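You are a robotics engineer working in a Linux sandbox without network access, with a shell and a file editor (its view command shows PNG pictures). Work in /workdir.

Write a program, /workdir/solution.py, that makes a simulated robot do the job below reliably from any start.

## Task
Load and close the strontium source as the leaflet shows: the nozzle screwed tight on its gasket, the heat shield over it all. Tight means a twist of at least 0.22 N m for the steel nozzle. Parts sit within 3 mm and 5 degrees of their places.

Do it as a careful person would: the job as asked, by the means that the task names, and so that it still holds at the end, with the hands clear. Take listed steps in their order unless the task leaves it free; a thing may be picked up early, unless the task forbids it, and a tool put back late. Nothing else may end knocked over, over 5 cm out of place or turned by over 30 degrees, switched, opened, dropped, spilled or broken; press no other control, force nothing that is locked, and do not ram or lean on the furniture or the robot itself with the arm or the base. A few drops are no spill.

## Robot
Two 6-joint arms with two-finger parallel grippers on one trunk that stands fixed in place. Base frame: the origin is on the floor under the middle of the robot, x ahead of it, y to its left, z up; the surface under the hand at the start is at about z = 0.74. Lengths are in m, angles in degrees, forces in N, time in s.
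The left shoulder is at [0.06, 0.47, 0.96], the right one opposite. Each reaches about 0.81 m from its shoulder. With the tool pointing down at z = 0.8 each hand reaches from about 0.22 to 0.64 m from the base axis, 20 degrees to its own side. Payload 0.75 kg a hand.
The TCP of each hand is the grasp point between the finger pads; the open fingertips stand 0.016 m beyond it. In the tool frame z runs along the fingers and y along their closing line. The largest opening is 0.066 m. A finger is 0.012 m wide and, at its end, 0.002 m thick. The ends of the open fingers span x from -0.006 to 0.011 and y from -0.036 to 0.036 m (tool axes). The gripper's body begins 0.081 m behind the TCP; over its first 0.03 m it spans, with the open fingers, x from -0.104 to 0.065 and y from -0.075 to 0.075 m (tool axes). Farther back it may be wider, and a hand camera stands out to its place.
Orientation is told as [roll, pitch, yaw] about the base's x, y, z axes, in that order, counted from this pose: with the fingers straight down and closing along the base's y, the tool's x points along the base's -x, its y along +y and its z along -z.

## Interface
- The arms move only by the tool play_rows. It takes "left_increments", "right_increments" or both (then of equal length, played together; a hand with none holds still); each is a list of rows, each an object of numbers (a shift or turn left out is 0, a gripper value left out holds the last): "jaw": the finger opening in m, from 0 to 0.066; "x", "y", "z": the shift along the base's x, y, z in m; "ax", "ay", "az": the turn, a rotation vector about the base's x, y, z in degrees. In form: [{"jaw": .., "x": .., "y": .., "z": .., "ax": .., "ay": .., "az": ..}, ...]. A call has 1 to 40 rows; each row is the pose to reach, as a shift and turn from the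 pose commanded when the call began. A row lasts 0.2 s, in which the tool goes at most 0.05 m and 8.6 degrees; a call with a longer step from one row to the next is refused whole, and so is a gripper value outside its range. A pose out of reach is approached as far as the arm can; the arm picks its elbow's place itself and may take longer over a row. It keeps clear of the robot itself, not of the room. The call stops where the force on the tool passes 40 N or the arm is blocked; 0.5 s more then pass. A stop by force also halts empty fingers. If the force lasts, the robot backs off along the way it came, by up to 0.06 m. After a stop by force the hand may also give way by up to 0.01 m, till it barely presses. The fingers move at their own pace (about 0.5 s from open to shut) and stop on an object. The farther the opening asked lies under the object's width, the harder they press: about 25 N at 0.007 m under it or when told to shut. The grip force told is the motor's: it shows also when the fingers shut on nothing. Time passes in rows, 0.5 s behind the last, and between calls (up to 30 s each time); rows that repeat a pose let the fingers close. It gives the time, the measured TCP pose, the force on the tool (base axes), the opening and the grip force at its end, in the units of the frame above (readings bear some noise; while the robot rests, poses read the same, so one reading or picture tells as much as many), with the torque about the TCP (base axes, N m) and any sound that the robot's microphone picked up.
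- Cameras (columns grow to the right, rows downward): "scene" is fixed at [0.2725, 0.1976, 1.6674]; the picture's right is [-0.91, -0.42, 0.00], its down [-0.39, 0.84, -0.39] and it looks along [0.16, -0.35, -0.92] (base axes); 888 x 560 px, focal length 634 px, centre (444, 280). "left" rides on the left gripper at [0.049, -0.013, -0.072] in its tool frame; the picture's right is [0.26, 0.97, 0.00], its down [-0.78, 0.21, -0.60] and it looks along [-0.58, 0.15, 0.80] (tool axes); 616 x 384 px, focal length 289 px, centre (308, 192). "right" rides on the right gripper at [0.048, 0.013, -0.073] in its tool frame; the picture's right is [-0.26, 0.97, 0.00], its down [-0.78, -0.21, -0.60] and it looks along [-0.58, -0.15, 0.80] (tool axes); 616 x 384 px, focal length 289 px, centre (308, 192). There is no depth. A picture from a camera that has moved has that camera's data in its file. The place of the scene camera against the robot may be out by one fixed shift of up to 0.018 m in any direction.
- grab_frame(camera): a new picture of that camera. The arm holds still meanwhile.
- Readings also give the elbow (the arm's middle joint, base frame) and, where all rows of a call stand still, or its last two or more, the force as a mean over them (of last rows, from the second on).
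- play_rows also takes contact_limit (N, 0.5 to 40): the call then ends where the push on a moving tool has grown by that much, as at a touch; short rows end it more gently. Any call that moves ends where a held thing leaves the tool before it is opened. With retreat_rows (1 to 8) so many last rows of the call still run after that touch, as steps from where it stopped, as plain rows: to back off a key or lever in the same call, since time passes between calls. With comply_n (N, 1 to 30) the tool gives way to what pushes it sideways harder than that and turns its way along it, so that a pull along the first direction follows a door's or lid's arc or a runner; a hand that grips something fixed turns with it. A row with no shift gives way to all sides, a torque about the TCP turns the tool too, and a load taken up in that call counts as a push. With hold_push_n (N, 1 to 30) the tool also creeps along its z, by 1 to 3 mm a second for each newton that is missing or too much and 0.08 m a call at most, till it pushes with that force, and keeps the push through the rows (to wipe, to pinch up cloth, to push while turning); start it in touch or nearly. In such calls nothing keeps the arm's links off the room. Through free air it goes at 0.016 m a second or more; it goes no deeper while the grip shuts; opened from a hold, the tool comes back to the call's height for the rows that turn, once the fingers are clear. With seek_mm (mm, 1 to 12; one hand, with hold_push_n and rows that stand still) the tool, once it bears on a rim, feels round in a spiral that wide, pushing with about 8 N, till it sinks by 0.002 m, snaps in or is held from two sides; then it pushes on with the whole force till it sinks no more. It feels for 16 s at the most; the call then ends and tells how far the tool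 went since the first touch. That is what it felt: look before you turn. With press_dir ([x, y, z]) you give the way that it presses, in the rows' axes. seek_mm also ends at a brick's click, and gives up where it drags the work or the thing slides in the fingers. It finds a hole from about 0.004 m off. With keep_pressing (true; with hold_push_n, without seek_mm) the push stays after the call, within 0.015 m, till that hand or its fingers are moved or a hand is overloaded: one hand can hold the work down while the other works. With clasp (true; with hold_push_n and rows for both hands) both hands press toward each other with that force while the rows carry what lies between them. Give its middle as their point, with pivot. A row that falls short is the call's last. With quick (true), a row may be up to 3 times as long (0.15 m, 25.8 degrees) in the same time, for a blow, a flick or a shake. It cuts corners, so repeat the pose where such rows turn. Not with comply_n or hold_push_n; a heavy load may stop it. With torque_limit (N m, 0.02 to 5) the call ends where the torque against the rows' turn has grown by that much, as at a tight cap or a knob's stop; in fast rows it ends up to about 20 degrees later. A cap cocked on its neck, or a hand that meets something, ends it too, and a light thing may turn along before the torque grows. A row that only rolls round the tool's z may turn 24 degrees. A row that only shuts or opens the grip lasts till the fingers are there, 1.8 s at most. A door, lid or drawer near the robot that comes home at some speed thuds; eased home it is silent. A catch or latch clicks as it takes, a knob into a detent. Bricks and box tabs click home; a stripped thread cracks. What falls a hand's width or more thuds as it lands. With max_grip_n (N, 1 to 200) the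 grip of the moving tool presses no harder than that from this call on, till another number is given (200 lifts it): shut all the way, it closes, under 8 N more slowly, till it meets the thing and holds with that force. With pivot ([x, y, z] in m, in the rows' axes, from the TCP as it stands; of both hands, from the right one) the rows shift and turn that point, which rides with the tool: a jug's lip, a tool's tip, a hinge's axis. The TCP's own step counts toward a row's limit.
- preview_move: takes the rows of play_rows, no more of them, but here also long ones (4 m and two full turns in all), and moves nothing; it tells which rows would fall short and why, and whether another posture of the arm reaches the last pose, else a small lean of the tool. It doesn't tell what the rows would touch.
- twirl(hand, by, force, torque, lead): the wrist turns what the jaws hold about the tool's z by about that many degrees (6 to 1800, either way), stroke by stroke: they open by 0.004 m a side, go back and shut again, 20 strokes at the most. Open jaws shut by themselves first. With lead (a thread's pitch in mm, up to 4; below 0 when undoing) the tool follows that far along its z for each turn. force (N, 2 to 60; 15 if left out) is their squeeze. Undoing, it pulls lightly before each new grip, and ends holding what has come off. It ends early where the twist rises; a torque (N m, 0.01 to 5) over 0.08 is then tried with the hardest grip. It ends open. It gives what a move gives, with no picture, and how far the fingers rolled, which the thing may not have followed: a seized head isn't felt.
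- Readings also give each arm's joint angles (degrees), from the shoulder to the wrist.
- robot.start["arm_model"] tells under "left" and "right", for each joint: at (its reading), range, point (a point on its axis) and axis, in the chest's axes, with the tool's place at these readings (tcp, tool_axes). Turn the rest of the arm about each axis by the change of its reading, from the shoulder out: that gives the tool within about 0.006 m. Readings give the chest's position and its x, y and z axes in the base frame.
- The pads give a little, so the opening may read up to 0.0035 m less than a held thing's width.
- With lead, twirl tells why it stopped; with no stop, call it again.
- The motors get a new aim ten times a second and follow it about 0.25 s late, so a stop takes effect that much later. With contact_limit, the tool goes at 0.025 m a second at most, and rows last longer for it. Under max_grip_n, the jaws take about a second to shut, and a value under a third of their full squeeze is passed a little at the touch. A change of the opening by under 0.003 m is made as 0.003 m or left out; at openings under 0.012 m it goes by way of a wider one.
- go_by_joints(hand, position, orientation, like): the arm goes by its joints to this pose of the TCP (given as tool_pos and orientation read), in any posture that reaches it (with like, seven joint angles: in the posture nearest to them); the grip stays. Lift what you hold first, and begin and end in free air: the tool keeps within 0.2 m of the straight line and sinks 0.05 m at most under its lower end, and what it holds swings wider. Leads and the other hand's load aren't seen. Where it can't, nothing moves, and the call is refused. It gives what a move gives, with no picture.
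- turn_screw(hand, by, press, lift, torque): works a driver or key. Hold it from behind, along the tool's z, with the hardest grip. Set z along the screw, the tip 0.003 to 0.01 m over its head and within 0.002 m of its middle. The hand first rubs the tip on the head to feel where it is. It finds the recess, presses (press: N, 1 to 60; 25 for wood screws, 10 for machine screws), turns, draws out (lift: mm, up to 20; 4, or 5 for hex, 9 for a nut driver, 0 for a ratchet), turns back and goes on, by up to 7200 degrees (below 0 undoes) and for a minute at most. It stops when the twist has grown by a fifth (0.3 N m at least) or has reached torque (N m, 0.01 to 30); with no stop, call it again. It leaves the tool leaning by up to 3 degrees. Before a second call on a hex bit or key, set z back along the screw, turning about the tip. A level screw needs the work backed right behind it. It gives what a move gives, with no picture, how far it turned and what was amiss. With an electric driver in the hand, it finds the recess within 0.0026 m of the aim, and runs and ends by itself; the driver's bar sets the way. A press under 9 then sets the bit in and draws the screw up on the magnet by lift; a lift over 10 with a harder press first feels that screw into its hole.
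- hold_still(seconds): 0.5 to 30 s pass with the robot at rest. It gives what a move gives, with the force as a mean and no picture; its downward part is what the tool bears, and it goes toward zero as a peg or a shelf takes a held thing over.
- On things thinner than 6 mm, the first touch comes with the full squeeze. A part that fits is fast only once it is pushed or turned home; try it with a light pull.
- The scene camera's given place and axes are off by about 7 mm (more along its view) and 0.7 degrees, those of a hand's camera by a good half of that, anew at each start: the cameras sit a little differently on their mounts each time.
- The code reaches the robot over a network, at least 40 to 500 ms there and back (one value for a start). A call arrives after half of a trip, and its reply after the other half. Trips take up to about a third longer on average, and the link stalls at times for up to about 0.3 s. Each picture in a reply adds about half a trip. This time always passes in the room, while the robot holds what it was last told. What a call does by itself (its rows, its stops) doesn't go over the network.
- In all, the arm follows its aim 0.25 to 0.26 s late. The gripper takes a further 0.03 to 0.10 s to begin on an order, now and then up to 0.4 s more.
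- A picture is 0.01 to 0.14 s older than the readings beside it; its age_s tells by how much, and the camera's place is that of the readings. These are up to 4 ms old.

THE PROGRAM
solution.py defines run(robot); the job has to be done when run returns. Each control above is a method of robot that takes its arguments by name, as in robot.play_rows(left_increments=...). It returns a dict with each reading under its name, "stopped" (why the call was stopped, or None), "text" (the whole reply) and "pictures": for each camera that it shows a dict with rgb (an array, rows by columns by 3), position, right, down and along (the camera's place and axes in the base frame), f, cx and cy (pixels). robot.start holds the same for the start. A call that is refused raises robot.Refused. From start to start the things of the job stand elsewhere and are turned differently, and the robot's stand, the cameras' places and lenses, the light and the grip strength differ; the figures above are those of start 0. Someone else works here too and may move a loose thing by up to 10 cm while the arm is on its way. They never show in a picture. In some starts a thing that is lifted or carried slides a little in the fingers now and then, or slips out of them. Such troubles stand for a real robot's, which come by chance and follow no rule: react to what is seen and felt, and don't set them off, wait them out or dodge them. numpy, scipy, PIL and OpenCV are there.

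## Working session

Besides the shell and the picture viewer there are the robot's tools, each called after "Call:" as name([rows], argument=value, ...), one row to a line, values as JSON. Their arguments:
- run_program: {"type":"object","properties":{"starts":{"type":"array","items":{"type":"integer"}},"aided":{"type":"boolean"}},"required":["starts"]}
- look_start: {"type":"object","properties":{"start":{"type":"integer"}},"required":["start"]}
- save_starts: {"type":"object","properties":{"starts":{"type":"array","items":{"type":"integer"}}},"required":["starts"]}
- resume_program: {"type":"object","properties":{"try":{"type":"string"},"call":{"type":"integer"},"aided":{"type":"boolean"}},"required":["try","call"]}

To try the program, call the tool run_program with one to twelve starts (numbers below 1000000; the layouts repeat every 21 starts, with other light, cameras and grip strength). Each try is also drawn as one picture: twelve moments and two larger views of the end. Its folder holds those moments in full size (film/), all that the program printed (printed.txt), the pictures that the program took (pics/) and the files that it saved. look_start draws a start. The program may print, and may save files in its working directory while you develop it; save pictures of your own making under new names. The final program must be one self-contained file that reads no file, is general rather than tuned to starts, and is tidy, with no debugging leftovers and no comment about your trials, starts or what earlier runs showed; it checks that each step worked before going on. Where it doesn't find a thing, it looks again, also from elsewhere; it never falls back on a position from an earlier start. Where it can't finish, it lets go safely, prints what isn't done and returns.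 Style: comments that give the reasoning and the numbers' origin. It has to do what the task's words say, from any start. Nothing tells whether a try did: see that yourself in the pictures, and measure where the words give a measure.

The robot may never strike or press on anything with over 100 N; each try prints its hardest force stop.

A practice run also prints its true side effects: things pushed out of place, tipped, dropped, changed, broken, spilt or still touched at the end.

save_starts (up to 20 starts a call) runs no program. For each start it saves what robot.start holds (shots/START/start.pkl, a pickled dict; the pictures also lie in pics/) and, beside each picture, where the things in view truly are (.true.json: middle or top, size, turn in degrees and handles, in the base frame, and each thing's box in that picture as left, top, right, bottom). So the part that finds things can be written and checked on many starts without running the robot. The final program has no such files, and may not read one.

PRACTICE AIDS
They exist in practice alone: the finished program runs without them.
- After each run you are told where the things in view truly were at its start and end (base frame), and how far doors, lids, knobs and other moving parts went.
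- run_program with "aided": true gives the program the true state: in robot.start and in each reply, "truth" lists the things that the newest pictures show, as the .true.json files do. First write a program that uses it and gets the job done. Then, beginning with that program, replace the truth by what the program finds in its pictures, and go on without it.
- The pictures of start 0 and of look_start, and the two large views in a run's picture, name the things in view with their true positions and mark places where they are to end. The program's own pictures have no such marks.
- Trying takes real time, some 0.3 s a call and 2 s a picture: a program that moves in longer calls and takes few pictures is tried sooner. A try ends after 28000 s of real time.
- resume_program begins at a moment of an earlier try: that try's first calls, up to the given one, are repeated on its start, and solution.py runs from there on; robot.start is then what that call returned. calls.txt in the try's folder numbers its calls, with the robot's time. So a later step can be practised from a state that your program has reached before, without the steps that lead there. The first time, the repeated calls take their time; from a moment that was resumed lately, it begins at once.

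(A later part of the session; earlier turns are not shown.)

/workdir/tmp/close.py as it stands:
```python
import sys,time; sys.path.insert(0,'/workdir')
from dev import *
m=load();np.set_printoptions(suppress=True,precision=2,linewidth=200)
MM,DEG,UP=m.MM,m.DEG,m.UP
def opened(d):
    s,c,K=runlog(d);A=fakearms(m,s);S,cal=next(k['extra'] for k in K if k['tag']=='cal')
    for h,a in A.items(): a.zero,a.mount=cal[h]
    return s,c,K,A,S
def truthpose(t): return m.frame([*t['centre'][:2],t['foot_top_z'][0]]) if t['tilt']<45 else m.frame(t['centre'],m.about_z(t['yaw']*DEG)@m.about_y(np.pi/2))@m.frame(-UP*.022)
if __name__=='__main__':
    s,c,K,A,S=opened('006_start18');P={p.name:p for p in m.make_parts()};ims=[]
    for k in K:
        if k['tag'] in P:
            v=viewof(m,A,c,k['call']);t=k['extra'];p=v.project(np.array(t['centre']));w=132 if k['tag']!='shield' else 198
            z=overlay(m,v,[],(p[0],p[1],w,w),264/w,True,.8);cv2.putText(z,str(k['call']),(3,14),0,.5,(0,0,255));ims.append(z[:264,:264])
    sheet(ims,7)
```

```bash
cd /workdir && cat src/g_plan.py src/h_job.py src/z_main.py src/hook.py
```

```text
# The fingers open by this much more than a part's width to take it, and to let it go.
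TAKING_ROOM, LEAVING_ROOM = 14 * MM, 7 * MM
# The hand comes and goes along its fingers by this much, and lifts a part by as much.
BACK_OFF = 45 * MM


class Seat:
    """Where a part goes. Heights are those of its lower end: seated, where the close fit begins (gate),
    and where it clears all that stands on the source (clear)."""

    def __init__(self, place, gate, clear):
        self.place, self.gate, self.clear = np.array(place), gate, clear

    def at(self, height):
        return np.r_[self.place[:2], height]


def backed(tool, by=BACK_OFF):
    return shifted(tool, -by * tool[:3, 2])


def awkwardness(arm, tools):
    """What it costs to bring the tool to these poses: about 1 for a posture that is just comfortable."""
    costs = []
    for tool in tools:
        joints = arm.joints_for(tool)
        if ease(joints) < 1 * DEG:
            return np.inf
        costs.append((max(0, 25 * DEG - ease(joints)) / (10 * DEG)) ** 2 + (joints[3] / (70 * DEG)) ** 2 + (joints[5] / (90 * DEG)) ** 2)
    return max(costs)


def tightness(arm, clearance, tools, widths):
    """What it costs that the hand comes near to things."""
    least = min(clearance(arm_balls(arm, arm.joints_for(tool), width)) for tool in tools for width in widths)
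    return np.inf if least < 0 else (max(0, 6 * MM - least) / (2.5 * MM)) ** 2


def cheapest(options, extra):
    """The least (cost, option), where each (cost, option) gets an extra cost that is slow to work out."""
    best = (np.inf, None)
    for cost, option in sorted(options, key=lambda pair: pair[0]):
        if cost >= best[0]:
            break
        best = min(best, (cost + extra(option), option), key=lambda pair: pair[0])
    return best


def spun_tools(pose, hold):
    """The tool's poses all round a part's axis."""
    return [pose @ frame(axes=about_z(spin)) @ invert(hold) for spin in np.arange(0, 360, 7.5) * DEG]


def plan_taking(room, arm, part, hold):
    """The (cost, tool pose) for taking a part from where it rests."""
    clearance, width = room.checker(), part.grip_width + TAKING_ROOM
    options = [(awkwardness(arm, [tool, backed(tool), shifted(tool, BACK_OFF * UP)]), tool) for tool in spun_tools(part.pose, hold)]
    return cheapest(options, lambda tool: tightness(arm, clearance, [tool, backed(tool, 0.02), backed(tool)], [width]))


def plan_seating(room, arm, part, hold, seat):
    """The (cost, tool pose) for letting a part go at its seat, or a little over it where the fingers have no room."""
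    clearance, options = room.checker(but=part), []
    for tool in spun_tools(frame(seat.place), hold):
        cost = awkwardness(arm, [tool, shifted(tool, (seat.clear + 0.025 - seat.place[2]) * UP), backed(tool)])
        options += [(cost + (drop / (5 * MM)) ** 2, shifted(tool, drop * UP)) for drop in np.array([0, 2, 4, 6, 9, 12, 16]) * MM
                    if drop <= max(4 * MM, (seat.gate - seat.place[2]) / 2)]
    widths = [part.grip_width, part.grip_width + LEAVING_ROOM]
    return cheapest(options, lambda tool: tightness(arm, clearance, [tool, backed(tool, 0.02)], widths))


def plan_grasp(room, part, seat, arms):
    """The (arm, tool pose, hold) that serves best both where the part rests and at its seat."""
    def cost_of(option):
        arm, lean = option
        taking = plan_taking(room, arm, part, part.hold(lean))[0]
        return taking if np.isinf(taking) else taking + plan_seating(room, arm, part, part.hold(lean), seat)[0]

    # At a lean of 15 degrees the hand's own camera sees both the part's lower end and its seat.
    options = [(((lean - 15 * DEG) / (25 * DEG)) ** 2, (arm, lean)) for arm in arms for lean in np.arange(-90, 106, 7.5) * DEG]
    cost, option = cheapest(options, cost_of)
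    if option is None:
        raise Trouble("no hand can bring the %s to its seat" % part.name)
    arm, lean = option
    LOG('   plan', part.name, arm.name, round(lean / DEG), 'cost %.1f' % cost)
    return arm, plan_taking(room, arm, part, part.hold(lean))[1], part.hold(lean)


# --------------------------------------------------------------------- job

# Views of the source for each arm's calibration: swing from the line to its shoulder, lean and sideways tilt
# (degrees), distance (m) and finger opening (m). They differ enough to tell the joints' offsets apart.
CALIBRATION_VIEWS = [(0, 10, 0, 0.24, OPEN), (35, 15, 6, 0.2, 0.04), (-35, 15, -6, 0.2, OPEN),
                     (-15, 35, 6, 0.18, 0.04), (20, 30, -6, 0.16, OPEN), (0, 5, 0, 0.16, OPEN)]


class Job:
    def __init__(self, robot):
        self.robot = robot
        self.arms = [Arm(robot, name) for name in SIDE]
        self.parts = make_parts()
        self.crucible, self.slug, self.gasket, self.nozzle, self.shield = self.parts[2:]
        self.room = Room(self.arms, self.parts)
        self.scene_error = np.zeros(3)           # from where the scene camera puts things to where they are
        self.seated = []

    # ---- finding things

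    def scene(self):
        for arm in self.arms:
            self.room.park(arm)
        return View(self.robot.grab_frame(camera="scene")["pictures"]["scene"]).moved(frame(self.scene_error))

    def begin(self):
        """Find source, leaflet and parts, and calibrate the arms."""
        room = self.room
        for arm in self.arms:
            # The hands start high over the table, and the way to their parking places leads up and back.
            goal = arm.joints_for(PARKED[arm.name])
            arm.follow(list(np.linspace(arm.joints, goal, int(np.abs(goal - arm.joints).max() / (6 * DEG)) + 2)[1:]), rest=2)
        for _ in range(3):
            view = self.scene()
            room.source, score = source_from_above(view)
            if score > 0.4:
                break
        room.leaflet = find_leaflet(view, room.source)[1]
        self.survey(view)
        from_above = room.source[:3, 3]
        self.calibrate()
        self.scene_error = (room.source[:3, 3] - from_above) * [1, 1, 0]
        room.leaflet = shifted(room.leaflet, self.scene_error)
        for part in self.parts:
            part.pose = None
        LOG('scene error', self.scene_error / MM)

    def search(self, view, part):
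        """Matches (score, pose), best first, of a loose part anywhere on this job's mat."""
        room, centre = self.room, np.r_[self.room.source[:2, 3], TABLE]
        view, others = room.screened(view, part), [one for one in self.parts if one is not part and one.pose is not None]

        def allowed(places):
            x, y, _ = (places - centre).T
            on_mat = (x > -0.25) & (y > -0.34) & (y < 0.38) & (np.hypot(x, y) > FLANGE_RADIUS)
            return on_mat & view.shows(places) & ~room.behind_leaflet(places, view.eye)

        if part is self.slug and not part.handled:
            score, block = find_block(view, part, centre, 0.45, allowed)
            if block is None:
                return []
            room.stands[part] = [[*carry(block, [x, 0, 0])[:2], 24 * MM, TABLE + 22 * MM] for x in np.linspace(-60, 60, 6) * MM]
            return [(score, block @ frame(SLUG_HOLE))]
        # At first the nozzle lies, the gasket is on its peg and the rest stand; later they may have fallen.
        rests = [(PEG_SHOULDER if part is self.gasket else 0, part is self.nozzle)]
        if part.handled:
            rests += [(0, False)] if part in (self.gasket, self.nozzle) else [(0, True)]
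        matches = [match for height, lying in rests for match in find_part(view, part, centre + height * UP, 0.45, lying, allowed)
                   if all(norm(part.middle(match[1]) - one.middle(one.pose)) > 0.9 * (part.radius + one.radius) for one in others)]
        return sorted(matches, key=lambda match: -match[0])

    def survey(self, view):
        """Bring the loose parts' places up to date from a scene picture, beginning with those easiest to tell."""
        grain, lost = view.grain(1.0), []
        for part in [self.shield, self.gasket, *self.parts[:2], self.slug, self.crucible, self.nozzle]:
            if part not in self.seated and (part.pose is None or best_match(view, part, [part.pose], 0.01, grain)[0] < 0.6 * part.score):
                part.pose = None
                lost.append(part)
        for part in lost:
            matches = [pose for score, pose in self.search(view, part) if score > 0.15
                       and all(norm(pose[:3, 3] - place) > 0.02 for place in part.not_at)]
            if matches:
                self.note(part, matches[0])
                part.score = best_match(view, part, [part.pose], 0.01, grain)[0]
                LOG('   survey', part.name, (part.pose[:3, 3] / MM).round(), 'tilt %d score %.2f' % (tilt_of(part.pose) / DEG, part.score))

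    def note(self, part, pose):
        part.pose = pose
        if part is self.gasket and pose[2, 3] > TABLE + PEG_SHOULDER / 2 and part not in self.seated:
            PEG.pose = frame([*pose[:2, 3], TABLE])
            self.room.stands[part] = PEG.posts()

    def calibrate(self):
        room = self.room
        calibration = Calibration(self.arms, room.source)
        for arm in self.arms:
            good, located = 0, False
            for swing, lean, tilt, distance, jaw in CALIBRATION_VIEWS * 2:
                target = room.source[:3, 3]
                azimuth = bearing(target - SHOULDER[arm.name]) + swing * DEG
                room.travel(arm, room.viewpoint(arm, target, azimuth, lean * DEG, distance, tilt=tilt * DEG), jaw=jaw)
                view = arm.look()
                fingers = fit_fingers(view, search=not located)
                if fingers.share > 0.6:
                    located = True
                    calibration.add(view, fingers, fingers=True)
                    calibration.solve()
                    view.refresh()
                fit = fit_shape([view], source_shape, calibration.source, [5 * MM] * 3 + [2 * DEG] * 3, (8, 6, 4, 3, 2, 2))
                if fit.share < 0.7:
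                    fit = first_source_fit(view, calibration.source)
                LOG(arm.name, 'fingers %.2f source %.2f' % (fingers.share, fit.share), (gap(calibration.source, fit.pose) / ([MM] * 3 + [DEG] * 3)).round(2))
                if fit.share > 0.6:
                    good += 1
                    calibration.add(view, fit)
                    calibration.solve()
                    room.source = calibration.source
                if good >= len(CALIBRATION_VIEWS) and located:
                    break
            if good < 4 or not located:
                raise Trouble("the %s camera cannot be calibrated on the source" % arm.name)
            room.park(arm)
        LOG('cal', room.source[:3, 3], [(arm.zero / DEG).round(2) for arm in self.arms])

    def anchored(self, view, part):
        """A hand camera's view for measuring a part, with the last fraction of a millimetre taken from the source."""
        source = self.room.source
        fit = fit_shape([self.room.screened(view, None)], source_shape, source,
                        spread_about(source, frame(view.eye), [0.7 * MM] * 3 + [0.25 * DEG] * 3), (4, 3, 2, 2))
        LOG('      anchor', view.arm.name, 'share %.2f n %d' % (fit.share, fit.count), (gap(source, fit.pose) / ([MM] * 3 + [DEG] * 3)).round(2))
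        if fit.share > 0.5 and fit.count > 40:
            view = view.moved(source @ invert(fit.pose))
        return self.room.screened(view, part)

    # ---- taking a part

    def sight(self, arm, part, views, reach):
        """Look at a resting part once more and fit it in all these views."""
        views.append(self.room.screened(arm.look(), part))
        score, fit = fit_resting(views[-1:], part, part.pose, reach)
        KEEP('sight', views[-1], (part.name, fit.pose))
        LOG('   sight', part.name, 'score %.2f share %.2f' % (score, fit.share), (gap(part.pose, fit.pose)[:3] / MM).round(1))
        if score < 0.42:
            part.not_at.append(part.pose[:3, 3])
            part.pose = None
            raise Trouble("the %s is not where it was seen" % part.name)
        if len(views) > 1:
            if norm(part.middle(fit.pose) - part.middle(part.pose)) > 6 * MM:
                del views[:-1]                   # it has been moved since the earlier views
            score, fit = fit_resting(views, part, fit.pose, 4 * MM)
            LOG('     both score %.2f share %.2f' % (score, fit.share), (fit.place / MM).round(1))
        self.note(part, fit.pose)

    def take(self, part, seat):
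        """Pick a part up, after a look from the side and one along the way in. Gives the arm that holds it."""
        room, views = self.room, []
        arm, tool, hold = plan_grasp(room, part, seat, self.arms)
        middle = part.middle(part.pose)
        outward = bearing(middle - SHOULDER[arm.name])
        facing = bearing(np.cross(tool[:3, 1], UP))
        across = min((facing + side * 65 * DEG + flip for side in (-1, 1) for flip in (0, np.pi)), key=lambda az: abs(wrap(az - outward)))
        room.travel(arm, room.viewpoint(arm, middle, across, 15 * DEG, 0.15 + 2 * part.radius), jaw=OPEN)
        self.sight(arm, part, views, 0.03)
        for _ in range(3):
            before = part.pose
            arm, tool, hold = plan_grasp(room, part, seat, self.arms)
            room.park(room.other(arm))
            room.travel(arm, backed(tool), jaw=OPEN)
            self.sight(arm, part, views, 0.02)
            if norm(part.middle(before) - part.middle(part.pose)) < 5 * MM and before[:3, 2] @ part.pose[:3, 2] > 0.98:
                break
        else:
            raise Trouble("the %s does not keep its place" % part.name)
        # The same grasp on the part as it was last measured.
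        swing = turn(np.cross(before[:3, 2], part.pose[:3, 2]))
        tool = frame(part.pose[:3, 3], swing) @ frame(-before[:3, 3]) @ tool
        arm.move(backed(tool, 0.025), 0.008, jaw=part.grip_width + TAKING_ROOM)
        arm.move(tool, 0.004, rest=2)
        LOG('   at grasp', (tool[:3, :3].T @ gap(tool, arm.pose)[:3] / MM).round(1), (gap(tool, arm.pose)[3:] / DEG).round(1))
        part.handled, part.not_at = True, []
        arm.grip(part.grip_force)
        LOG('   gripped', arm.width, arm.squeeze)
        arm.part, arm.hold, part.pose = part, hold, None
        self.check_grip(arm)
        arm.move(shifted(arm.pose, 0.02 * UP), 0.004, free=False, rest=0)
        arm.move(shifted(arm.pose, (BACK_OFF - 0.02) * UP), 0.008)
        self.check_grip(arm)
        return arm

    @staticmethod
    def check_grip(arm):
        # The pads give, so the opening reads up to 3.5 mm less than the part's width.
        if not -5 * MM < arm.width - arm.part.grip_width < 2.5 * MM:
            raise Trouble("the %s is not in the fingers" % arm.part.name)

    # ---- seating a part

    def measure(self, arm):
        """Where the held part is, seen by its own hand's camera and by the other hand's from the side."""
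        part = arm.part
        self.check_grip(arm)
        views = [self.anchored(one.look(), part) for one in (self.room.other(arm), arm)]
        score, fit = fit_held(views, part, arm.pose, arm.hold)
        for view in views:
            KEEP('held', view, (part.name, fit.pose))
        LOG('   held score %.2f share %.2f n %d' % (score, fit.share, fit.count), 'moved', (arm.pose[:3, :3].T @ gap(arm.pose @ arm.hold, fit.pose)[:3] / MM).round(2),
            (arm.pose[:3, :3].T @ gap(arm.pose @ arm.hold, fit.pose)[3:] / DEG).round(1), 'force', arm.force)
        if score > 0.35:
            arm.hold = invert(arm.pose) @ fit.pose
        return arm.pose @ arm.hold

    def observe(self, arm, seat):
        """Bring the other hand's camera to where it sees the seat from the side."""
        observer, target = self.room.other(arm), seat.at(seat.gate)
        outward, facing = bearing(target - SHOULDER[observer.name]), bearing(np.cross(arm.pose[:3, 1], UP))
        across = min((facing + 90 * DEG, facing - 90 * DEG), key=lambda az: abs(wrap(az - outward)))
        azimuth = outward + np.clip(wrap(across - outward), -25 * DEG, 25 * DEG)
        self.room.travel(observer, self.room.viewpoint(observer, target, azimuth, 40 * DEG, 0.15 + 1.5 * arm.part.radius), jaw=OPEN)

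    def insert(self, arm, seat):
        room, part = self.room, arm.part
        tool = plan_seating(room, arm, part, arm.hold, seat)[1]
        release = (tool @ arm.hold)[2, 3]
        room.travel(arm, shifted(tool, (seat.clear + 0.025 - release) * UP))
        self.observe(arm, seat)
        for attempt in range(12):
            pose = self.measure(arm)
            off, over = norm(pose[:2, 3] - seat.place[:2]), pose[2, 3] - seat.gate
            LOG('   off', ((pose[:2, 3] - seat.place[:2]) / MM).round(2), 'over %.1f tilt %.1f' % (over / MM, tilt_of(pose) / DEG))
            if over < -min(3 * MM, seat.gate - release - 1.5 * MM) and off < 2 * MM:
                break
            if 0.5 * MM < over < 5 * MM and off < (0.4 + 0.05 * attempt) * MM and tilt_of(pose) < 2 * DEG:
                arm.move(shifted(arm.pose, -min(over + 9 * MM, pose[2, 3] - release + 2 * MM) * UP), 1.2 * MM, free=False, rest=2)
                continue
            if over < 0.5 * MM:
                arm.move(shifted(arm.pose, (8 * MM - over) * UP), 3 * MM, free=False)
            aim = frame(seat.at(seat.gate + 2.5 * MM), righted(pose)[:3, :3]) @ invert(arm.hold)
            arm.arrive(aim, 0.012 * UP, arm.hold[:3, 3], 0.3 * MM)
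        else:
            raise Trouble("the %s does not go in" % part.name)
        if pose[2, 3] > release + 1 * MM:
            arm.move(frame(seat.at(release), righted(pose)[:3, :3]) @ invert(arm.hold), 2.5 * MM, free=False, rest=2)
        LOG('   down', (((arm.pose @ arm.hold)[:3, 3] - seat.at(release)) / MM).round(1), 'release %.1f' % ((release - seat.place[2]) / MM), arm.force)
        self.let_go(arm)

    def let_go(self, arm):
        part = arm.part
        part.pose, arm.part = arm.pose @ arm.hold, None
        arm.set_jaw(part.grip_width + LEAVING_ROOM)
        arm.move(backed(arm.pose), 0.006, free=False)

    def verify(self, observer, part, seat):
        """Whether the part sits at its seat."""
        view = self.anchored(observer.look(), part)
        score, fit = best_fit([view], part, [frame(seat.place)], np.outer(np.arange(-15, 30) * MM, UP),
                              lambda pose: spread_about(pose, frame(seat.at(seat.gate)), [0.5 * MM, 0.5 * MM, 3 * MM, 2 * DEG, 2 * DEG, 0.1 * DEG]))
        KEEP('seated', view, (part.name, fit.pose))
        LOG('   verify score %.2f share %.2f' % (score, fit.share), ((fit.place - seat.place) / MM).round(1), 'tilt %.1f' % (tilt_of(fit.pose) / DEG))
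        part.pose = fit.pose
        return True

    def seat_of(self, part):
        source = self.room.source
        top, neck = source[2, 3], source[2, 3] + NECK_HEIGHT
        if part in self.parts[:2]:
            return Seat(carry(source, HOLES[self.parts.index(part)] - 32 * MM * UP), top, neck)
        clear = max([neck] + [one.pose[2, 3] + one.length for one in self.seated])
        crucible = self.crucible.pose[2, 3] if self.crucible in self.seated else top - 28 * MM
        height, gate = {self.crucible: (crucible, neck), self.slug: (crucible + 3 * MM, crucible + self.crucible.length),
                        self.gasket: (neck, clear), self.nozzle: (neck - 4 * MM, neck + 2 * MM),
                        self.shield: (top - BODY_HEIGHT, top + 21 * MM)}[part]
        return Seat([*source[:2, 3], height], gate, clear)

    def install(self, part):
        LOG('==', part.name)
        KEEP('state', None, SNAP(self))
        seat = self.seat_of(part)
        for _ in range(3):
            self.survey(self.scene())
            try:
                if part.pose is None:
                    raise Trouble("the %s is not to be seen" % part.name)
                arm = self.take(part, seat)
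                break
            except Trouble as trouble:
                LOG('TROUBLE', trouble)
                if any(arm.part for arm in self.arms):
                    raise
        self.insert(arm, seat)
        self.verify(self.room.other(arm), part, seat)
        self.seated.append(part)


def run(robot):
    job = Job(robot)
    job.begin()
    for part in job.parts[:6]:
        job.install(part)

import pickle as _pk,traceback as _tb
_L=[];_K=[];_CALLS=[]
np.set_printoptions(suppress=True,precision=4,linewidth=200)
def LOG(*a): _L.append('[%d] '%len(_CALLS)+' '.join(str(x) for x in a))
def KEEP(tag,v,extra=None):
    _K.append(dict(tag=tag,extra=extra,call=len(_CALLS),**({} if v is None else dict(pose=v.pose,arm=v.arm.name if v.arm else None,joints=getattr(v,'joints',None),width=getattr(v,'width',None),tool=getattr(v,'tool',None)))))
def SNAP(J):
    return _pk.dumps(dict(arms=[dict({k:v for k,v in vars(a).items() if k in('zero','aim','jaw','mount','given_mount','hold')},fr=vars(a.friction),part=a.part and a.part.name) for a in J.arms],
      parts=[{k:v for k,v in vars(p).items() if k in('pose','score','not_at','handled')} for p in J.parts],source=J.room.source,leaflet=J.room.leaflet,stands={p.name:v for p,v in J.room.stands.items()},err=J.scene_error,seated=[p.name for p in J.seated]))
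class _Spy:
    def __init__(s,r): s._r=r;s.start=r.start;s.Refused=r.Refused
    def __getattr__(s,n):
        f=getattr(s._r,n)
        def g(**k):
            o=f(**k)
            q=dict(o)
            if 'pictures' in q: q['pictures']={c:{**p,'rgb':cv2.imencode('.png',p['rgb'])[1]} for c,p in q['pictures'].items()}
            _CALLS.append((n,k,q));return o
        return g
_run=run
def run(robot):
    try: _run(_Spy(robot))
    except Exception: print(_tb.format_exc()[-1200:]);LOG(_tb.format_exc())
    finally:
        open('log.txt','w').write('\n'.join(_L)+'\n');_pk.dump((robot.start,_CALLS,_K),open('log.pkl','wb'))
```

```bash
cd /workdir && cat dev.py fake.py tmp/ld.py tmp/ld3.py tmp/plot.py; ls runs runs/007_start4 runs/007_start4/pics | head -80
```

```text
import sys,glob,pickle,types
def load(extra=()):
    m=types.ModuleType('sol');src=''.join(open(f).read() for f in sorted(glob.glob('/workdir/src/[a-y]_*.py')))
    open('/workdir/tmp/_all.py','w').write(src)
    m.LOG=lambda *a:None;m.KEEP=m.LOG;m.SNAP=m.LOG
    exec(compile(src,'/workdir/tmp/_all.py','exec'),m.__dict__);return m
import cv2,numpy as np
def runlog(d):
    start,calls,keep=pickle.load(open(f'/workdir/runs/{d}/log.pkl','rb'))
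    return start,calls,keep
def picture(calls,n):
    p=dict(next(iter(calls[n-1][2]['pictures'].values())));p['rgb']=cv2.imdecode(p['rgb'],1);return p
def sheet(ims,cols,path='/workdir/tmp/a.png'):
    ims=list(ims)
    while len(ims)%cols: ims.append(np.zeros_like(ims[0]))
    cv2.imwrite(path,np.vstack([np.hstack(ims[k:k+cols]) for k in range(0,len(ims),cols)]))
class _R: pass
def fakearms(m,start):
    r=_R();r.start=start;return {n:m.Arm(r,n) for n in m.SIDE}
def viewof(m,A,calls,n):
    """view of call n (1-based count as in KEEP)"""
    cam=calls[n-1][1]['camera'];p=picture(calls,n)
    if cam not in A: return m.View(p)
    A[cam].width=next(o[cam+'_width'] for _,_,o in calls[n-1::-1] if cam+'_width' in o)
    return m.View(p,A[cam])
def overlay(m,v,items,box=None,zoom=2,mask=False,gamma=1.):
    """items: (shape,pose) ; box=(cx,cy,w,h)"""
    im=(np.clip(v.rgb[...,::-1]/255,0,1)**gamma*255).astype(np.uint8)
    if mask: im[(v.fingers>0)&(cv2.erode(v.fingers,np.ones((3,3),np.uint8))==0)]=(255,0,255)
    cx,cy,w,h=box or (im.shape[1]/2,im.shape[0]/2,im.shape[1],im.shape[0]);x0,y0=int(cx-w/2),int(cy-h/2)
    z=cv2.warpAffine(im,np.array([[zoom,0,(.5-x0)*zoom-.5],[0,zoom,(.5-y0)*zoom-.5]],float),(int(w*zoom),int(h*zoom)),flags=cv2.INTER_CUBIC)
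    for k,(sh,P) in enumerate(items):
        for p in m.outline(v,sh,P)[1]: cv2.circle(z,tuple(np.round((p+.5-[x0,y0])*zoom-.5).astype(int).tolist()),1,[(255,255,0),(0,255,255),(255,0,255)][k%3],-1)
    return z
"""Kinematics-only stand-in to catch crashes."""
import pickle,sys,numpy as np,os,json
os.chdir('/workdir/tmp');g={};exec(open('/workdir/solution.py').read(),g)
class F:
    class Refused(Exception):pass
    def __init__(s,i):
        s.start=pickle.load(open(f'/workdir/shots/{i}/start.pkl','rb'));s.st=dict(s.start);s.truth=json.load(open(f'/workdir/shots/{i}/pics/000_scene.true.json'))['things'];s.start['truth']=s.truth
        s.A={n:g['Arm'](s,n) for n in g['SIDE']};s.P={n:a.aim for n,a in s.A.items()};s.n=0
    def play_rows(s,**k):
        for n in s.P:
            if n+'_increments' in k:
                s.st[n+'_width']=max(.012,k[n+'_increments'][0].get('jaw',s.st[n+'_width']));r=k[n+'_increments'][-1];s.n+=len(k[n+'_increments'])*.2+.8
                s.P[n]=P=g['nudged'](s.P[n],np.array([r[a] for a in('x','y','z','ax','ay','az')])*([1]*3+[np.pi/180]*3))
                s.st[n+'_tool_pos']=P[:3,3];s.st[n+'_orientation']=g['Rotation'].from_matrix(P[:3,:3]@g['DOWN']).as_euler('xyz',degrees=True)
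        return dict(s.st,pictures={})
    def grab_frame(s,camera):
        p=dict(s.start['pictures'][camera])
        if camera in s.P: C=s.P[camera]@s.A[camera].given_mount;p.update(position=C[:3,3],right=C[:3,0],down=C[:3,1],along=C[:3,2])
        return dict(pictures={camera:p},truth=s.truth)
g['Job'].calibrate=lambda s:None
g['Job'].check_grip=staticmethod(lambda a:None)
fr,fh=g['fit_resting'],g['fit_held']
def fit_resting(v,p,guess,reach): fr(v,p,guess,reach);return 1,g['Fit'](guess,None,1,100)
def fit_held(v,p,tool,hold): fh(v,p,tool,hold);return 1,g['Fit'](tool@hold,None,1,100)
g['fit_resting'],g['fit_held']=fit_resting,fit_held
g['Job'].verify=lambda s,o,p,seat:setattr(p,'pose',g['frame'](seat.place)) or True
g['Friction'].lead=lambda s,j,w:np.zeros(6)
f=F(int(sys.argv[1]));g['run'](f);print('time',f.n)
import sys; sys.path.insert(0,'/workdir/tmp')
from close import *
def moves(d):
    s,c,K=runlog(d);A=fakearms(m,s);out=[]
    for n,(f,k,o) in enumerate(c):
        if f=='play_rows':
            for h,a in A.items():
                if h+'_increments' in k:
                    j0=a.joints.copy();aim0=m.inverse(h,a.aim)
                    P=[m.nudged(a.aim,np.array([r.get(x,0) for x in('x','y','z','ax','ay','az')])*([1]*3+[DEG]*3)) for r in k[h+'_increments']]
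                    a.take(o);a.aim=P[-1] if not o['stopped'] else m.forward(h,a.joints)
                    out.append(dict(n=n+1,arm=h,j0=j0,aim0=aim0,aims=np.array([m.inverse(h,p) for p in P]),j=a.joints.copy(),F=a.force,T=a.torque,t=o['time'],stopped=o['stopped'],rows=k[h+'_increments']))
            for h,a in A.items(): a.take(o)
    return out
if __name__=='__main__':
    from plot import plot
    ims=[]
    for r,(d,lo,hi) in enumerate((('007_start4',44,135),('007_start6',44,144),('007_start11',44,150))):
        M=[x for x in moves(d) if lo<=x['n']<=hi]
        for j in range(5):
            X=np.array([((x['j']-x['j0'])[j]/DEG,(x['aims'][-1]-x['j'])[j]/DEG,1+(len(x['aims'])>5)) for x in M]);X=X[np.abs(X[:,0])<3.5]
            ims.append(plot(X[:,0],X[:,1],X[:,2],title='j%d'%j))
    sheet(ims,5)
import sys; sys.path.insert(0,'/workdir/tmp')
from ld import *
M=[x for x in moves('007_start6') if 44<=x['n']<=110]
mean={k:np.median([x['aims'][-1]-x['j'] for x in M if (len(x['aims'])>5)==k],axis=0) for k in (0,1)}
for x in M:
    k=len(x['aims'])>5;l=x['aims'][-1]-x['j'];J=m.jacobian(x['arm'],x['j'])
    print(x['n'],len(x['aims']),'t%.1f'%x['t'],'lead',l/DEG,'cart',J@(l-mean[k])/([MM]*3+[DEG]*3),'tau',J.T@np.r_[x['F'],x['T']])
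import cv2,numpy as np
def plot(x,y,c=None,size=(380,280),title='',im=None):
    im=np.full((size[1],size[0],3),255,np.uint8);x=np.asarray(x,float);y=np.asarray(y,float)
    x0,x1,y0,y1=x.min(),x.max()+1e-9,y.min(),y.max()+1e-9
    f=lambda a,b:(int(20+(a-x0)/(x1-x0)*(size[0]-40)),int(size[1]-20-(b-y0)/(y1-y0)*(size[1]-40)))
    cv2.line(im,f(0,y0),f(0,y1),(200,200,200));cv2.line(im,f(x0,0),f(x1,0),(200,200,200))
    C=[(0,0,0),(0,0,255),(255,0,0),(0,160,0),(200,0,200),(0,160,200),(160,160,0)]
    for i,(a,b) in enumerate(zip(x,y)): cv2.circle(im,f(a,b),2,C[0 if c is None else int(c[i])%7],-1)
    cv2.putText(im,'%s x %.2f..%.2f y %.2f..%.2f'%(title,x0,x1,y0,y1),(5,12),0,.42,(0,0,0));cv2.rectangle(im,(0,0),(size[0]-1,size[1]-1),(0,0,0));return im
runs:
003_start2
004_start0
004_start2
005_start11
005_start14
005_start18
005_start2
006_start13
006_start18
007_start11
007_start14
007_start16
007_start2
007_start4
007_start6

runs/007_start4:
calls.txt
film
film.png
log.pkl
log.txt
pics
printed.txt
solution.py

runs/007_start4/pics:
000_left.json
000_left.png
000_right.json
000_right.png
000_scene.json
000_scene.png
004_scene.json
004_scene.png
007_left.json
007_left.png
009_left.json
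009_left.png
012_left.json
012_left.png
014_left.json
014_left.png
017_left.json
017_left.png
019_left.json
019_left.png
023_right.json
023_right.png
026_right.json
026_right.png
028_right.json
028_right.png
031_right.json
031_right.png
033_right.json
033_right.png
036_right.json
036_right.png
039_scene.json
039_scene.png
042_left.json
042_left.png
045_left.json
045_left.png
056_right.json
056_right.png
057_left.json
057_left.png
068_right.json
068_right.png
069_left.json
069_left.png
072_right.json
072_right.png
073_left.json
073_left.png
086_right.json
086_right.png
```

```bash
cd /workdir && cat tmp/close.py; python3 tmp/ld3.py | cut -c1-220 | head -70
```

```text
import sys,time; sys.path.insert(0,'/workdir')
from dev import *
m=load();np.set_printoptions(suppress=True,precision=2,linewidth=200)
MM,DEG,UP=m.MM,m.DEG,m.UP
def opened(d):
    s,c,K=runlog(d);A=fakearms(m,s);S,cal=next(k['extra'] for k in K if k['tag']=='cal')
    for h,a in A.items(): a.zero,a.mount=cal[h]
    return s,c,K,A,S
def truthpose(t): return m.frame([*t['centre'][:2],t['foot_top_z'][0]]) if t['tilt']<45 else m.frame(t['centre'],m.about_z(t['yaw']*DEG)@m.about_y(np.pi/2))@m.frame(-UP*.022)
if __name__=='__main__':
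    s,c,K,A,S=opened('006_start18');P={p.name:p for p in m.make_parts()};ims=[]
    for k in K:
        if k['tag'] in P:
            v=viewof(m,A,c,k['call']);t=k['extra'];p=v.project(np.array(t['centre']));w=132 if k['tag']!='shield' else 198
            z=overlay(m,v,[],(p[0],p[1],w,w),264/w,True,.8);cv2.putText(z,str(k['call']),(3,14),0,.5,(0,0,255));ims.append(z[:264,:264])
    sheet(ims,7)
44 4 t115.8 lead [ 0.36  0.55 -0.11 -1.29 -0.97  1.14] cart [ -4.49  -2.18 -28.36  -1.55   2.16   0.15] tau [-0.01 -2.17 -1.65  0.1  -0.25 -0.03]
45 10 t118.4 lead [ 0.41  0.48 -0.35 -1.57 -0.3   1.52] cart [ 0.79 -1.74 -0.17 -0.32  0.2  -0.19] tau [ 0.19 -1.65 -1.15  0.09 -0.23 -0.05]
46 4 t119.8 lead [ 0.06 -2.21 -0.62 -1.64 -0.34  1.6 ] cart [ 1.33 -2.01  0.09 -0.09  0.03 -0.28] tau [-0.    3.53  2.28 -0.14  0.28  0.05]
47 10 t122.4 lead [ 0.45  0.37 -0.16 -0.91 -0.48  0.78] cart [-0.45 -0.33  0.34  0.08  0.21  0.2 ] tau [-0.49 -2.38 -1.91  0.01 -0.42 -0.01]
48 4 t123.8 lead [ 0.34 -2.3  -0.61 -1.35 -0.38  1.3 ] cart [-0.59  0.76  1.06  0.14 -0.02  0.15] tau [ 0.53  3.35  2.22 -0.05  0.36  0.02]
49 10 t126.4 lead [ 0.52  0.38 -0.12 -1.19 -0.55  1.17] cart [-0.58 -0.43 -0.08 -0.06  0.18  0.02] tau [ 0.14 -2.15 -1.84  0.11 -0.41 -0.08]
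50 4 t127.8 lead [ 0.32 -2.06 -0.81 -1.41 -0.39  1.46] cart [ 0.18  0.96 -0.1   0.1   0.04  0.  ] tau [ 0.3   3.46  2.07 -0.08  0.19  0.02]
51 10 t130.5 lead [ 0.55  0.26 -0.02 -1.19 -0.73  1.02] cart [-0.46 -0.19  0.62  0.01 -0.04  0.15] tau [ 0.17 -1.69 -1.29  0.12 -0.19 -0.03]
54 4 t132.8 lead [ 0.13 -2.58 -0.23 -1.38 -0.6   1.25] cart [ 0.1  -1.51  1.68  0.15 -0.15 -0.05] tau [-0.12  3.61  1.99 -0.2   0.08  0.  ]
55 10 t135.4 lead [ 0.62  0.05  0.23 -1.17 -1.19  1.23] cart [-0.4   0.41  1.66  0.26 -0.31 -0.09] tau [-0.08 -0.85  0.12 -0.06  0.51 -0.03]
56 4 t136.8 lead [ 0.31 -2.38 -0.19 -1.35 -0.81  1.52] cart [-0.88 -0.04 -0.21  0.19 -0.03 -0.18] tau [-0.18  3.13  1.22 -0.12 -0.24  0.05]
57 10 t139.4 lead [ 0.45  0.48 -0.15 -0.97 -0.61  0.98] cart [-0.2  -0.39 -0.69  0.05  0.24  0.02] tau [-0.47 -1.99 -1.77 -0.03 -0.45 -0.05]
58 4 t140.8 lead [ 0.33 -2.03 -0.92 -1.38 -0.41  1.54] cart [ 0.56  1.47  0.29  0.19  0.   -0.07] tau [ 0.08  3.83  2.27 -0.18  0.18  0.03]
59 10 t143.5 lead [ 0.64  0.39 -0.03 -1.69 -0.9   1.62] cart [-0.04 -0.41 -0.61 -0.24 -0.15 -0.14] tau [-0.31 -2.05 -1.6  -0.   -0.32 -0.05]
60 4 t144.9 lead [ 0.21 -2.28 -0.04 -1.51 -1.04  1.36] cart [-0.07 -1.41 -1.9   0.01 -0.16 -0.13] tau [ 0.15  3.06  2.11 -0.14  0.32 -0.  ]
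61 10 t147.5 lead [ 0.55  0.46 -0.29 -1.14 -0.37  0.84] cart [-0.65  0.04 -0.07 -0.12  0.18  0.37] tau [-0.1  -2.2  -1.71  0.05 -0.33 -0.03]
64 5 t150.0 lead [ 0.5  -2.11 -0.85 -1.52 -0.18  1.69] cart [-1.23  1.9   0.31  0.    0.16  0.07] tau [-0.1   2.86  1.71 -0.09  0.11  0.06]
65 4 t151.4 lead [ 0.5  -2.03 -0.81 -1.64 -0.48  1.74] cart [-0.4   1.84 -0.4  -0.   -0.04 -0.  ] tau [ 0.28  2.64  0.85  0.05 -0.2   0.05]
66 10 t154.1 lead [ 0.59  0.51 -0.25 -1.24 -0.74  1.31] cart [ 0.07  0.52 -0.43  0.02  0.05 -0.06] tau [-0.43 -1.74 -1.34  0.01 -0.24 -0.01]
67 4 t155.5 lead [ 0.26 -2.25 -0.78 -1.55 -0.19  1.62] cart [ 0.24 -0.01  1.33  0.02  0.04 -0.09] tau [-0.1   3.17  2.1  -0.18  0.29  0.03]
68 10 t158.1 lead [ 0.59  0.37 -0.06 -1.15 -0.64  0.94] cart [-0.98  0.03 -0.24 -0.06  0.08  0.26] tau [-0.06 -1.99 -1.58  0.05 -0.3  -0.06]
69 4 t159.5 lead [ 0.06 -2.15 -0.74 -1.17 -0.27  1.14] cart [ 0.95 -0.75  0.42  0.18  0.13 -0.03] tau [ 0.27  3.08  1.83 -0.06  0.14  0.03]
70 10 t162.1 lead [ 0.48  0.59 -0.23 -1.6  -0.77  1.58] cart [ 1.07 -1.08 -1.47 -0.25 -0.   -0.27] tau [ 0.38 -1.72 -1.63  0.19 -0.39 -0.01]
71 4 t163.5 lead [ 0.42 -2.19 -0.8  -2.09 -0.27  2.13] cart [ 0.14  0.14  0.56 -0.28 -0.09 -0.2 ] tau [ 0.22  2.79  1.7  -0.06  0.15  0.04]
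72 10 t166.2 lead [ 0.64  0.49 -0.18 -1.24 -0.76  1.08] cart [-0.51  0.71 -0.64 -0.05 -0.01  0.21] tau [ 0.02 -1.95 -1.55  0.11 -0.27 -0.01]
75 4 t168.4 lead [ 0.27 -2.31 -0.68 -1.52 -0.13  1.53] cart [-0.44 -0.21  1.18 -0.03  0.12 -0.  ] tau [ 0.35  3.01  1.45 -0.13 -0.12 -0.04]
76 10 t171.0 lead [ 0.54  0.52 -0.16 -1.58 -0.88  1.48] cart [ 0.74 -0.65 -1.16 -0.2  -0.11 -0.15] tau [-0.44 -1.9  -1.77 -0.01 -0.48 -0.04]
77 4 t172.4 lead [ 0.24 -2.17 -0.64 -1.66 -0.57  1.41] cart [ 0.94 -0.39 -0.05 -0.04 -0.22  0.03] tau [ 0.24  3.23  2.27 -0.14  0.38 -0.  ]
78 10 t175.1 lead [ 0.65  0.37 -0.07 -1.34 -0.99  1.38] cart [-0.06  0.61  0.03  0.05 -0.16 -0.09] tau [-0.62 -1.94 -1.22 -0.08 -0.13 -0.02]
79 4 t176.5 lead [ 0.4  -2.18 -0.35 -1.59 -0.88  1.44] cart [-0.46  0.48 -1.29 -0.   -0.21  0.07] tau [-0.08  2.    0.23 -0.14 -0.51 -0.06]
80 10 t179.1 lead [ 0.55  0.48 -0.16 -1.37 -0.58  1.19] cart [-0.35 -0.56 -0.88 -0.21  0.11  0.1 ] tau [ 0.56 -2.   -1.65  0.18 -0.31 -0.06]
83 4 t181.5 lead [ 0.21 -2.24 -0.58 -1.47 -0.06  1.41] cart [-0.77 -1.08 -0.12 -0.15  0.3   0.03] tau [ 0.11  2.64  1.69 -0.11  0.17  0.01]
84 10 t184.1 lead [ 0.57  0.15  0.18 -1.56 -0.85  1.5 ] cart [-0.49 -1.24  0.47 -0.17 -0.11 -0.15] tau [-0.35 -1.34 -0.97 -0.05 -0.09 -0.03]
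85 4 t185.5 lead [ 0.39 -1.97 -0.79 -1.82 -0.56  1.98] cart [ 0.58  0.69 -1.14 -0.1  -0.06 -0.28] tau [ 0.19  3.31  2.2  -0.11  0.32  0.02]
86 10 t188.2 lead [ 0.63  0.31  0.13 -1.49 -0.98  1.4 ] cart [-0.57 -0.47 -0.62 -0.14 -0.12 -0.05] tau [-0.05 -2.11 -1.64  0.04 -0.28 -0.07]
87 4 t189.6 lead [ 0.19 -2.32 -0.18 -1.53 -0.61  1.41] cart [-0.61 -1.75 -1.2  -0.11  0.07 -0.08] tau [-0.21  2.91  1.96 -0.15  0.26  0.09]
88 10 t192.2 lead [ 0.54  0.34 -0.01 -1.48 -0.49  1.28] cart [-0.91 -1.36 -0.6  -0.33  0.17  0.08] tau [-0.51 -2.34 -1.8  -0.04 -0.36 -0.04]
89 4 t193.6 lead [ 0.2  -2.18 -0.51 -1.65 -0.42  1.55] cart [ 0.19 -1.23 -0.81 -0.15  0.05 -0.11] tau [ 0.08  3.12  2.28 -0.14  0.44  0.02]
90 10 t196.2 lead [ 0.54  0.3  -0.01 -0.94 -0.83  0.7 ] cart [-0.46  0.31  0.46  0.17 -0.06  0.29] tau [-0.38 -1.95 -2.03  0.02 -0.65 -0.03]
93 4 t198.6 lead [ 0.29 -2.   -0.87 -1.34 -0.53  1.3 ] cart [ 0.91  1.23 -0.09  0.2  -0.1   0.06] tau [ 0.11  3.18  2.12 -0.12  0.28  0.04]
94 10 t201.2 lead [ 0.62  0.39 -0.24 -1.68 -0.85  1.68] cart [ 0.85  0.06  0.5  -0.12 -0.24 -0.21] tau [-0.28 -1.71 -0.96 -0.01  0.02 -0.02]
95 4 t202.6 lead [ 0.25 -2.09 -0.87 -1.39 -0.19  1.38] cart [0.32 0.39 0.36 0.05 0.11 0.04] tau [ 0.23  3.01  1.75 -0.02  0.11  0.03]
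96 10 t205.3 lead [ 0.55  0.42 -0.33 -1.12 -0.65  1.16] cart [ 0.38  0.67  0.85  0.13 -0.    0.01] tau [-0.51 -1.68 -0.84 -0.11  0.06 -0.02]
97 4 t206.7 lead [ 0.3  -2.36 -0.43 -1.69 -0.52  1.62] cart [-0.26 -0.55  0.48 -0.06 -0.1  -0.08] tau [-0.3   3.06  1.92 -0.26  0.18 -0.03]
98 9 t209.1 lead [ 0.49  0.5  -0.26 -1.23 -0.35  1.14] cart [-0.42 -0.67 -0.62 -0.18  0.29  0.08] tau [ 0.1  -1.74 -1.51  0.15 -0.32 -0.  ]
99 4 t210.5 lead [ 0.1  -2.45 -0.41 -1.43 -0.12  1.2 ] cart [-0.47 -2.07  0.96 -0.1   0.17  0.09] tau [ 0.14  2.94  1.62 -0.08  0.03  0.03]
100 9 t212.9 lead [ 0.59  0.61 -0.46 -1.37 -0.43  1.28] cart [ 0.08  0.45 -0.53 -0.16  0.14  0.09] tau [-0.13 -1.78 -1.51  0.02 -0.33 -0.03]
103 4 t215.3 lead [ 0.31 -2.09 -0.84 -1.53 -0.18  1.65] cart [-0.04  0.4   0.1  -0.03  0.16 -0.09] tau [ 0.17  3.57  2.23 -0.13  0.27  0.01]
104 10 t217.9 lead [ 0.63  0.41  0.02 -1.46 -0.85  1.2 ] cart [-0.65 -0.25 -1.   -0.2  -0.08  0.15] tau [-0.03 -1.74 -1.17  0.16 -0.11  0.04]
105 4 t219.3 lead [ 0.39 -2.24 -0.38 -1.66 -0.66  1.47] cart [-0.79  0.1  -0.78 -0.1  -0.12  0.11] tau [ 0.13  2.62  1.89 -0.1   0.3   0.03]
106 10 t222.0 lead [ 0.67  0.25  0.24 -1.32 -1.04  1.21] cart [-1.3   0.03 -0.56 -0.05 -0.1   0.08] tau [-0.44 -2.03 -1.47 -0.06 -0.24 -0.03]
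107 4 t223.4 lead [ 0.13 -2.19 -0.31 -1.09 -0.77  1.05] cart [ 0.13 -0.7  -1.19  0.24  0.04 -0.02] tau [ 0.06  3.4   2.17 -0.16  0.27  0.  ]
108 10 t226.0 lead [ 0.52  0.42  0.04 -1.04 -0.87  0.92] cart [-0.52 -0.26 -1.02  0.04  0.07  0.1 ] tau [-0.38 -2.3  -2.22  0.11 -0.66  0.02]
109 4 t227.4 lead [ 0.27 -1.95 -1.   -1.38 -0.1   1.59] cart [ 0.31  0.72 -0.29  0.05  0.28 -0.12] tau [ 0.54  3.76  2.19 -0.04  0.22  0.02]
110 10 t230.0 lead [ 0.59  0.44 -0.15 -1.19 -0.66  1.13] cart [-0.61  0.24 -0.42 -0.04  0.11  0.1 ] tau [-0.24 -2.53 -1.82  0.09 -0.29  0.  ]
```

```bash
cd /workdir && grep -v "arrive\|anchor" runs/007_start4/log.txt | cut -c1-200 | tail -110
```

```text
[231]    down [ 0.9 -0.4  0.2] release 2.0 [ 1.8 -2.1  4.5]
[234]    verify score 0.21 share 0.70 [0.5 0.3 0.5] tilt 1.2
[234] == crucible
[237]    plan crucible left 22 cost 7.4
[239]    sight crucible score 0.67 share 0.80 [3.4 1.7 0.3]
[239]    plan crucible left 22 cost 7.5
[241]    sight crucible score 0.54 share 0.72 [-1.1 -0.2 -0.6]
[241]      both score 0.59 share 0.73 [591.4 124.9 738.5]
[243]    at grasp [ 1.   0.7 -0.2] [-0.  -0.1  0.2]
[244]    gripped 0.0169 14.9
[250]    held score 0.36 share 0.75 n 142 moved [ 1.28 -1.08 -2.14] [ 1.1 -0.1 -0.5] force [-7.9  7.9  0.8]
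[250]    off [-5.69  2.04] over 25.9 tilt 1.3
[260]    held score 0.31 share 0.73 n 140 moved [0.04 0.16 0.24] [-0.2 -0.2  0.1] force [-0.7  0.3  3.1]
[260]    off [-0.71  1.05] over 1.1 tilt 0.5
[270]    held score 0.28 share 0.68 n 147 moved [0.14 0.14 0.41] [-0.1  0.1  0.1] force [ 0.8 -1.2  3.5]
[270]    off [0.54 0.53] over 1.6 tilt 0.2
[280]    held score 0.29 share 0.69 n 147 moved [0.26 0.09 0.23] [-0.3  0.2  0.1] force [ 0.6 -1.7  3.7]
[280]    off [-0.44 -0.71] over 2.5 tilt 0.2
[290]    held score 0.27 share 0.65 n 151 moved [0.16 0.22 0.06] [-0.5  0.1  0.2] force [-0.2 -0.5  3.4]
[290]    off [-0.5   0.38] over 1.7 tilt 0.3
[300]    held score 0.29 share 0.69 n 148 moved [0.26 0.19 0.48] [-0.4  0.2  0.2] force [0.4 0.2 3.6]
[300]    off [-0.2   0.27] over 2.1 tilt 0.1
[303]    held score 0.25 share 0.63 n 120 moved [2.88 0.17 0.22] [-0.2  4.5  0.1] force [-1.9  0.7 10.9]
[303]    off [ 1.41 -1.64] over -0.8 tilt 0.7
[314]    held score 0.26 share 0.66 n 149 moved [ 1.75  0.63 -0.58] [-0.8  2.5  0.4] force [ 0.  -0.4  1.6]
[314]    off [-0.27 -0.94] over 2.4 tilt 0.2
[324]    held score 0.27 share 0.65 n 125 moved [2.45 0.27 1.81] [-0.7  2.4  0.3] force [ 2.  -2.5  3.3]
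[324]    off [-0.06 -0.45] over 1.7 tilt 0.1
[327]    held score 0.23 share 0.61 n 107 moved [2.25 0.29 1.7 ] [-0.5  2.1  0.4] force [-2.9  1.3  2.5]
[327]    off [ 0.49 -1.13] over -7.9 tilt 0.1
[328]    down [ 0.8 -0.7 10.4] release 12.0 [-4.   3.9 12.6]
[331]    verify score 0.24 share 0.67 [-0.2  0.2  8.3] tilt 0.3
[331] == slug
[334]    plan slug left 15 cost 2.2
[336]    sight slug score 0.65 share 0.81 [ 2.1  1.9 -0.1]
[336]    plan slug left 15 cost 2.2
[338]    sight slug score 0.49 share 0.71 [-0.   0.6 -0.3]
[338]      both score 0.57 share 0.76 [569.3 200.  743.1]
[340]    at grasp [1.5 0.7 0.4] [-0.3  0.1  0. ]
[341]    gripped 0.0105 14.1
[347]    held score 0.44 share 0.77 n 128 moved [-0.12 -0.58 -2.48] [ 0.4 -0.9 -0.1] force [-9.1  8.3 -0.7]
[347]    off [-0.56  0.52] over 27.6 tilt 0.7
[357]    held score 0.43 share 0.74 n 124 moved [ 0.3  -0.11  0.6 ] [ 0.1  0.6 -0. ] force [-1.5  0.8  2.7]
[357]    off [ 0.27 -0.51] over 1.4 tilt 0.7
[367]    held score 0.43 share 0.72 n 123 moved [-0.1   0.17  0.13] [-0.   0.1 -0. ] force [ 1.2 -3.3  3.4]
[367]    off [0.73 0.37] over 1.4 tilt 0.3
[377]    held score 0.46 share 0.75 n 126 moved [0.14 0.15 0.09] [-0.2  0.1  0.1] force [0.1 0.7 3.1]
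[377]    off [-0.16  0.39] over 3.0 tilt 0.2
[380]    held score 0.40 share 0.73 n 94 moved [-0.2  -0.11  0.19] [ 0. -0. -0.] force [ 2.2 -0.2  3.5]
[380]    off [ 0.74 -0.18] over -8.5 tilt 0.2
[381]    down [ 0.3 -0.5  0.1] release 6.0 [ 1.6 -1.1  3.8]
[384]    verify score 0.46 share 0.70 [0.2 0.3 1.1] tilt 0.6
[384] == gasket
[387]    plan gasket right 30 cost 7.5
[389]    sight gasket score 0.82 share 0.82 [-3.1  0.3  0.2]
[389]    plan gasket right 30 cost 7.5
[391]    sight gasket score 0.62 share 0.70 [-0.6  0.8  0.7]
[391]      both score 0.66 share 0.64 [468.3 -57.4 758.2]
[393]    at grasp [ 0.5 -0.3 -0.3] [ 0.1 -0.1 -0. ]
[394]    gripped 0.0253 14.4
[400]    held score 0.42 share 0.44 n 134 moved [-1.38 -0.44  2.72] [-1.5 -2.1  1.3] force [-5.5 -9.7  0.1]
[400]    off [2.79 0.21] over 20.4 tilt 2.8
[410]    held score 0.42 share 0.47 n 130 moved [ 4.71  0.08 -4.05] [-1.4 -0.9  0.7] force [3.2 4.5 4.6]
[410]    off [-4.3  -4.97] over 2.5 tilt 1.6
[420]    held score 0.45 share 0.52 n 119 moved [-0.01  0.04  0.21] [-0.2 -0.1  0.1] force [3.4 5.2 4. ]
[420]    off [-0.72 -0.86] over -1.1 tilt 0.3
[431]    held score 0.47 share 0.56 n 119 moved [0.09 0.1  0.12] [0.  0.3 0.1] force [3.3 4.6 3.6]
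[431]    off [-0.81 -0.42] over -1.3 tilt 0.7
[442]    held score 0.42 share 0.48 n 130 moved [ 1.09 -0.03  0.49] [-0.1 -2.8  0.1] force [ -6.2 -10.2   1.4]
[442]    off [-0.7  -2.62] over -2.7 tilt 2.2
[453]    held score 0.44 share 0.46 n 134 moved [-5.52  0.11  0.3 ] [ -1.6 -35.7   0.1] force [5.9 8.3 1. ]
[453]    off [3.76 5.32] over 22.4 tilt 36.7
[462] STOP time: 875.5
left_tool_pos: [0.4281, 0.1215, 0.8882]
left_orientation: [-4.0, -58.4, -49.4]
left_wrist_force: [-0.5, 0.5, 0.3]
left_wrist_torque: [0.03, 0.02, 0.01]
left_width: 0.0659
left_finger_force: 0.1
left_joint angles: [38.1, 18.6, 0.0, 122.4, 142.4, 22.8, -150.8]
left_elbow: [0.18, 0.3761, 1.225]
right_tool_pos: [0.3395, -0.131, 0.8601]
right_orientation: [-25.8, 0.0, 94.0]
right_wrist_force: [-2.4, -2.4, 0.0]
right_wrist_torque: [0.15, -0.07, 0.12]
right_width: 0.0
right_finger_force: 13.1
right_joint angles: [60.0, 18.1, 0.0, 110.4, -33.2, 41.4, -10.7]
right_elbow: [0.1349, -0.3402, 1
[462] Traceback (most recent call last):
  File "solution.py", line 1559, in run
    try: _run(_Spy(robot))
         ~~~~^^^^^^^^^^^^^
  File "solution.py", line 1536, in run
    job.install(part)
    ~~~~~~~~~~~^^^^^^
  File "solution.py", line 1527, in install
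    self.insert(arm, seat)
    ~~~~~~~~~~~^^^^^^^^^^^
  File "solution.py", line 1476, in insert
    ~~~~~~~~~~^^^^^^^^^^^^^^^^^^^^^^^^^^^^^^^^^^^^^^^^^^^^
    self.follow(list(np.linspace(self.joints, start, 3)[1:]))
    ~~~~~~~~~~~^^^^^^^^^^^^^^^^^^^^^^^^^^^^^^^^^^^^^^^^^^^^^^
  File "solution.py", line 300, in follow
    self.play(aims + aims[-1:] * rest, jaw, **options)
    ~~~~~~~~~^^^^^^^^^^^^^^^^^^^^^^^^^^^^^^^^^^^^^^^^^
  File "solution.py", line 285, in play
    raise Trouble("the %s arm was stopped: %s" % (self.name, self.reply["stopped"]))
<run_path>.Trouble: the right arm was stopped: stopped in row 5 (right hand): the held thing left the tool; the commanded pose is now the measured one
```

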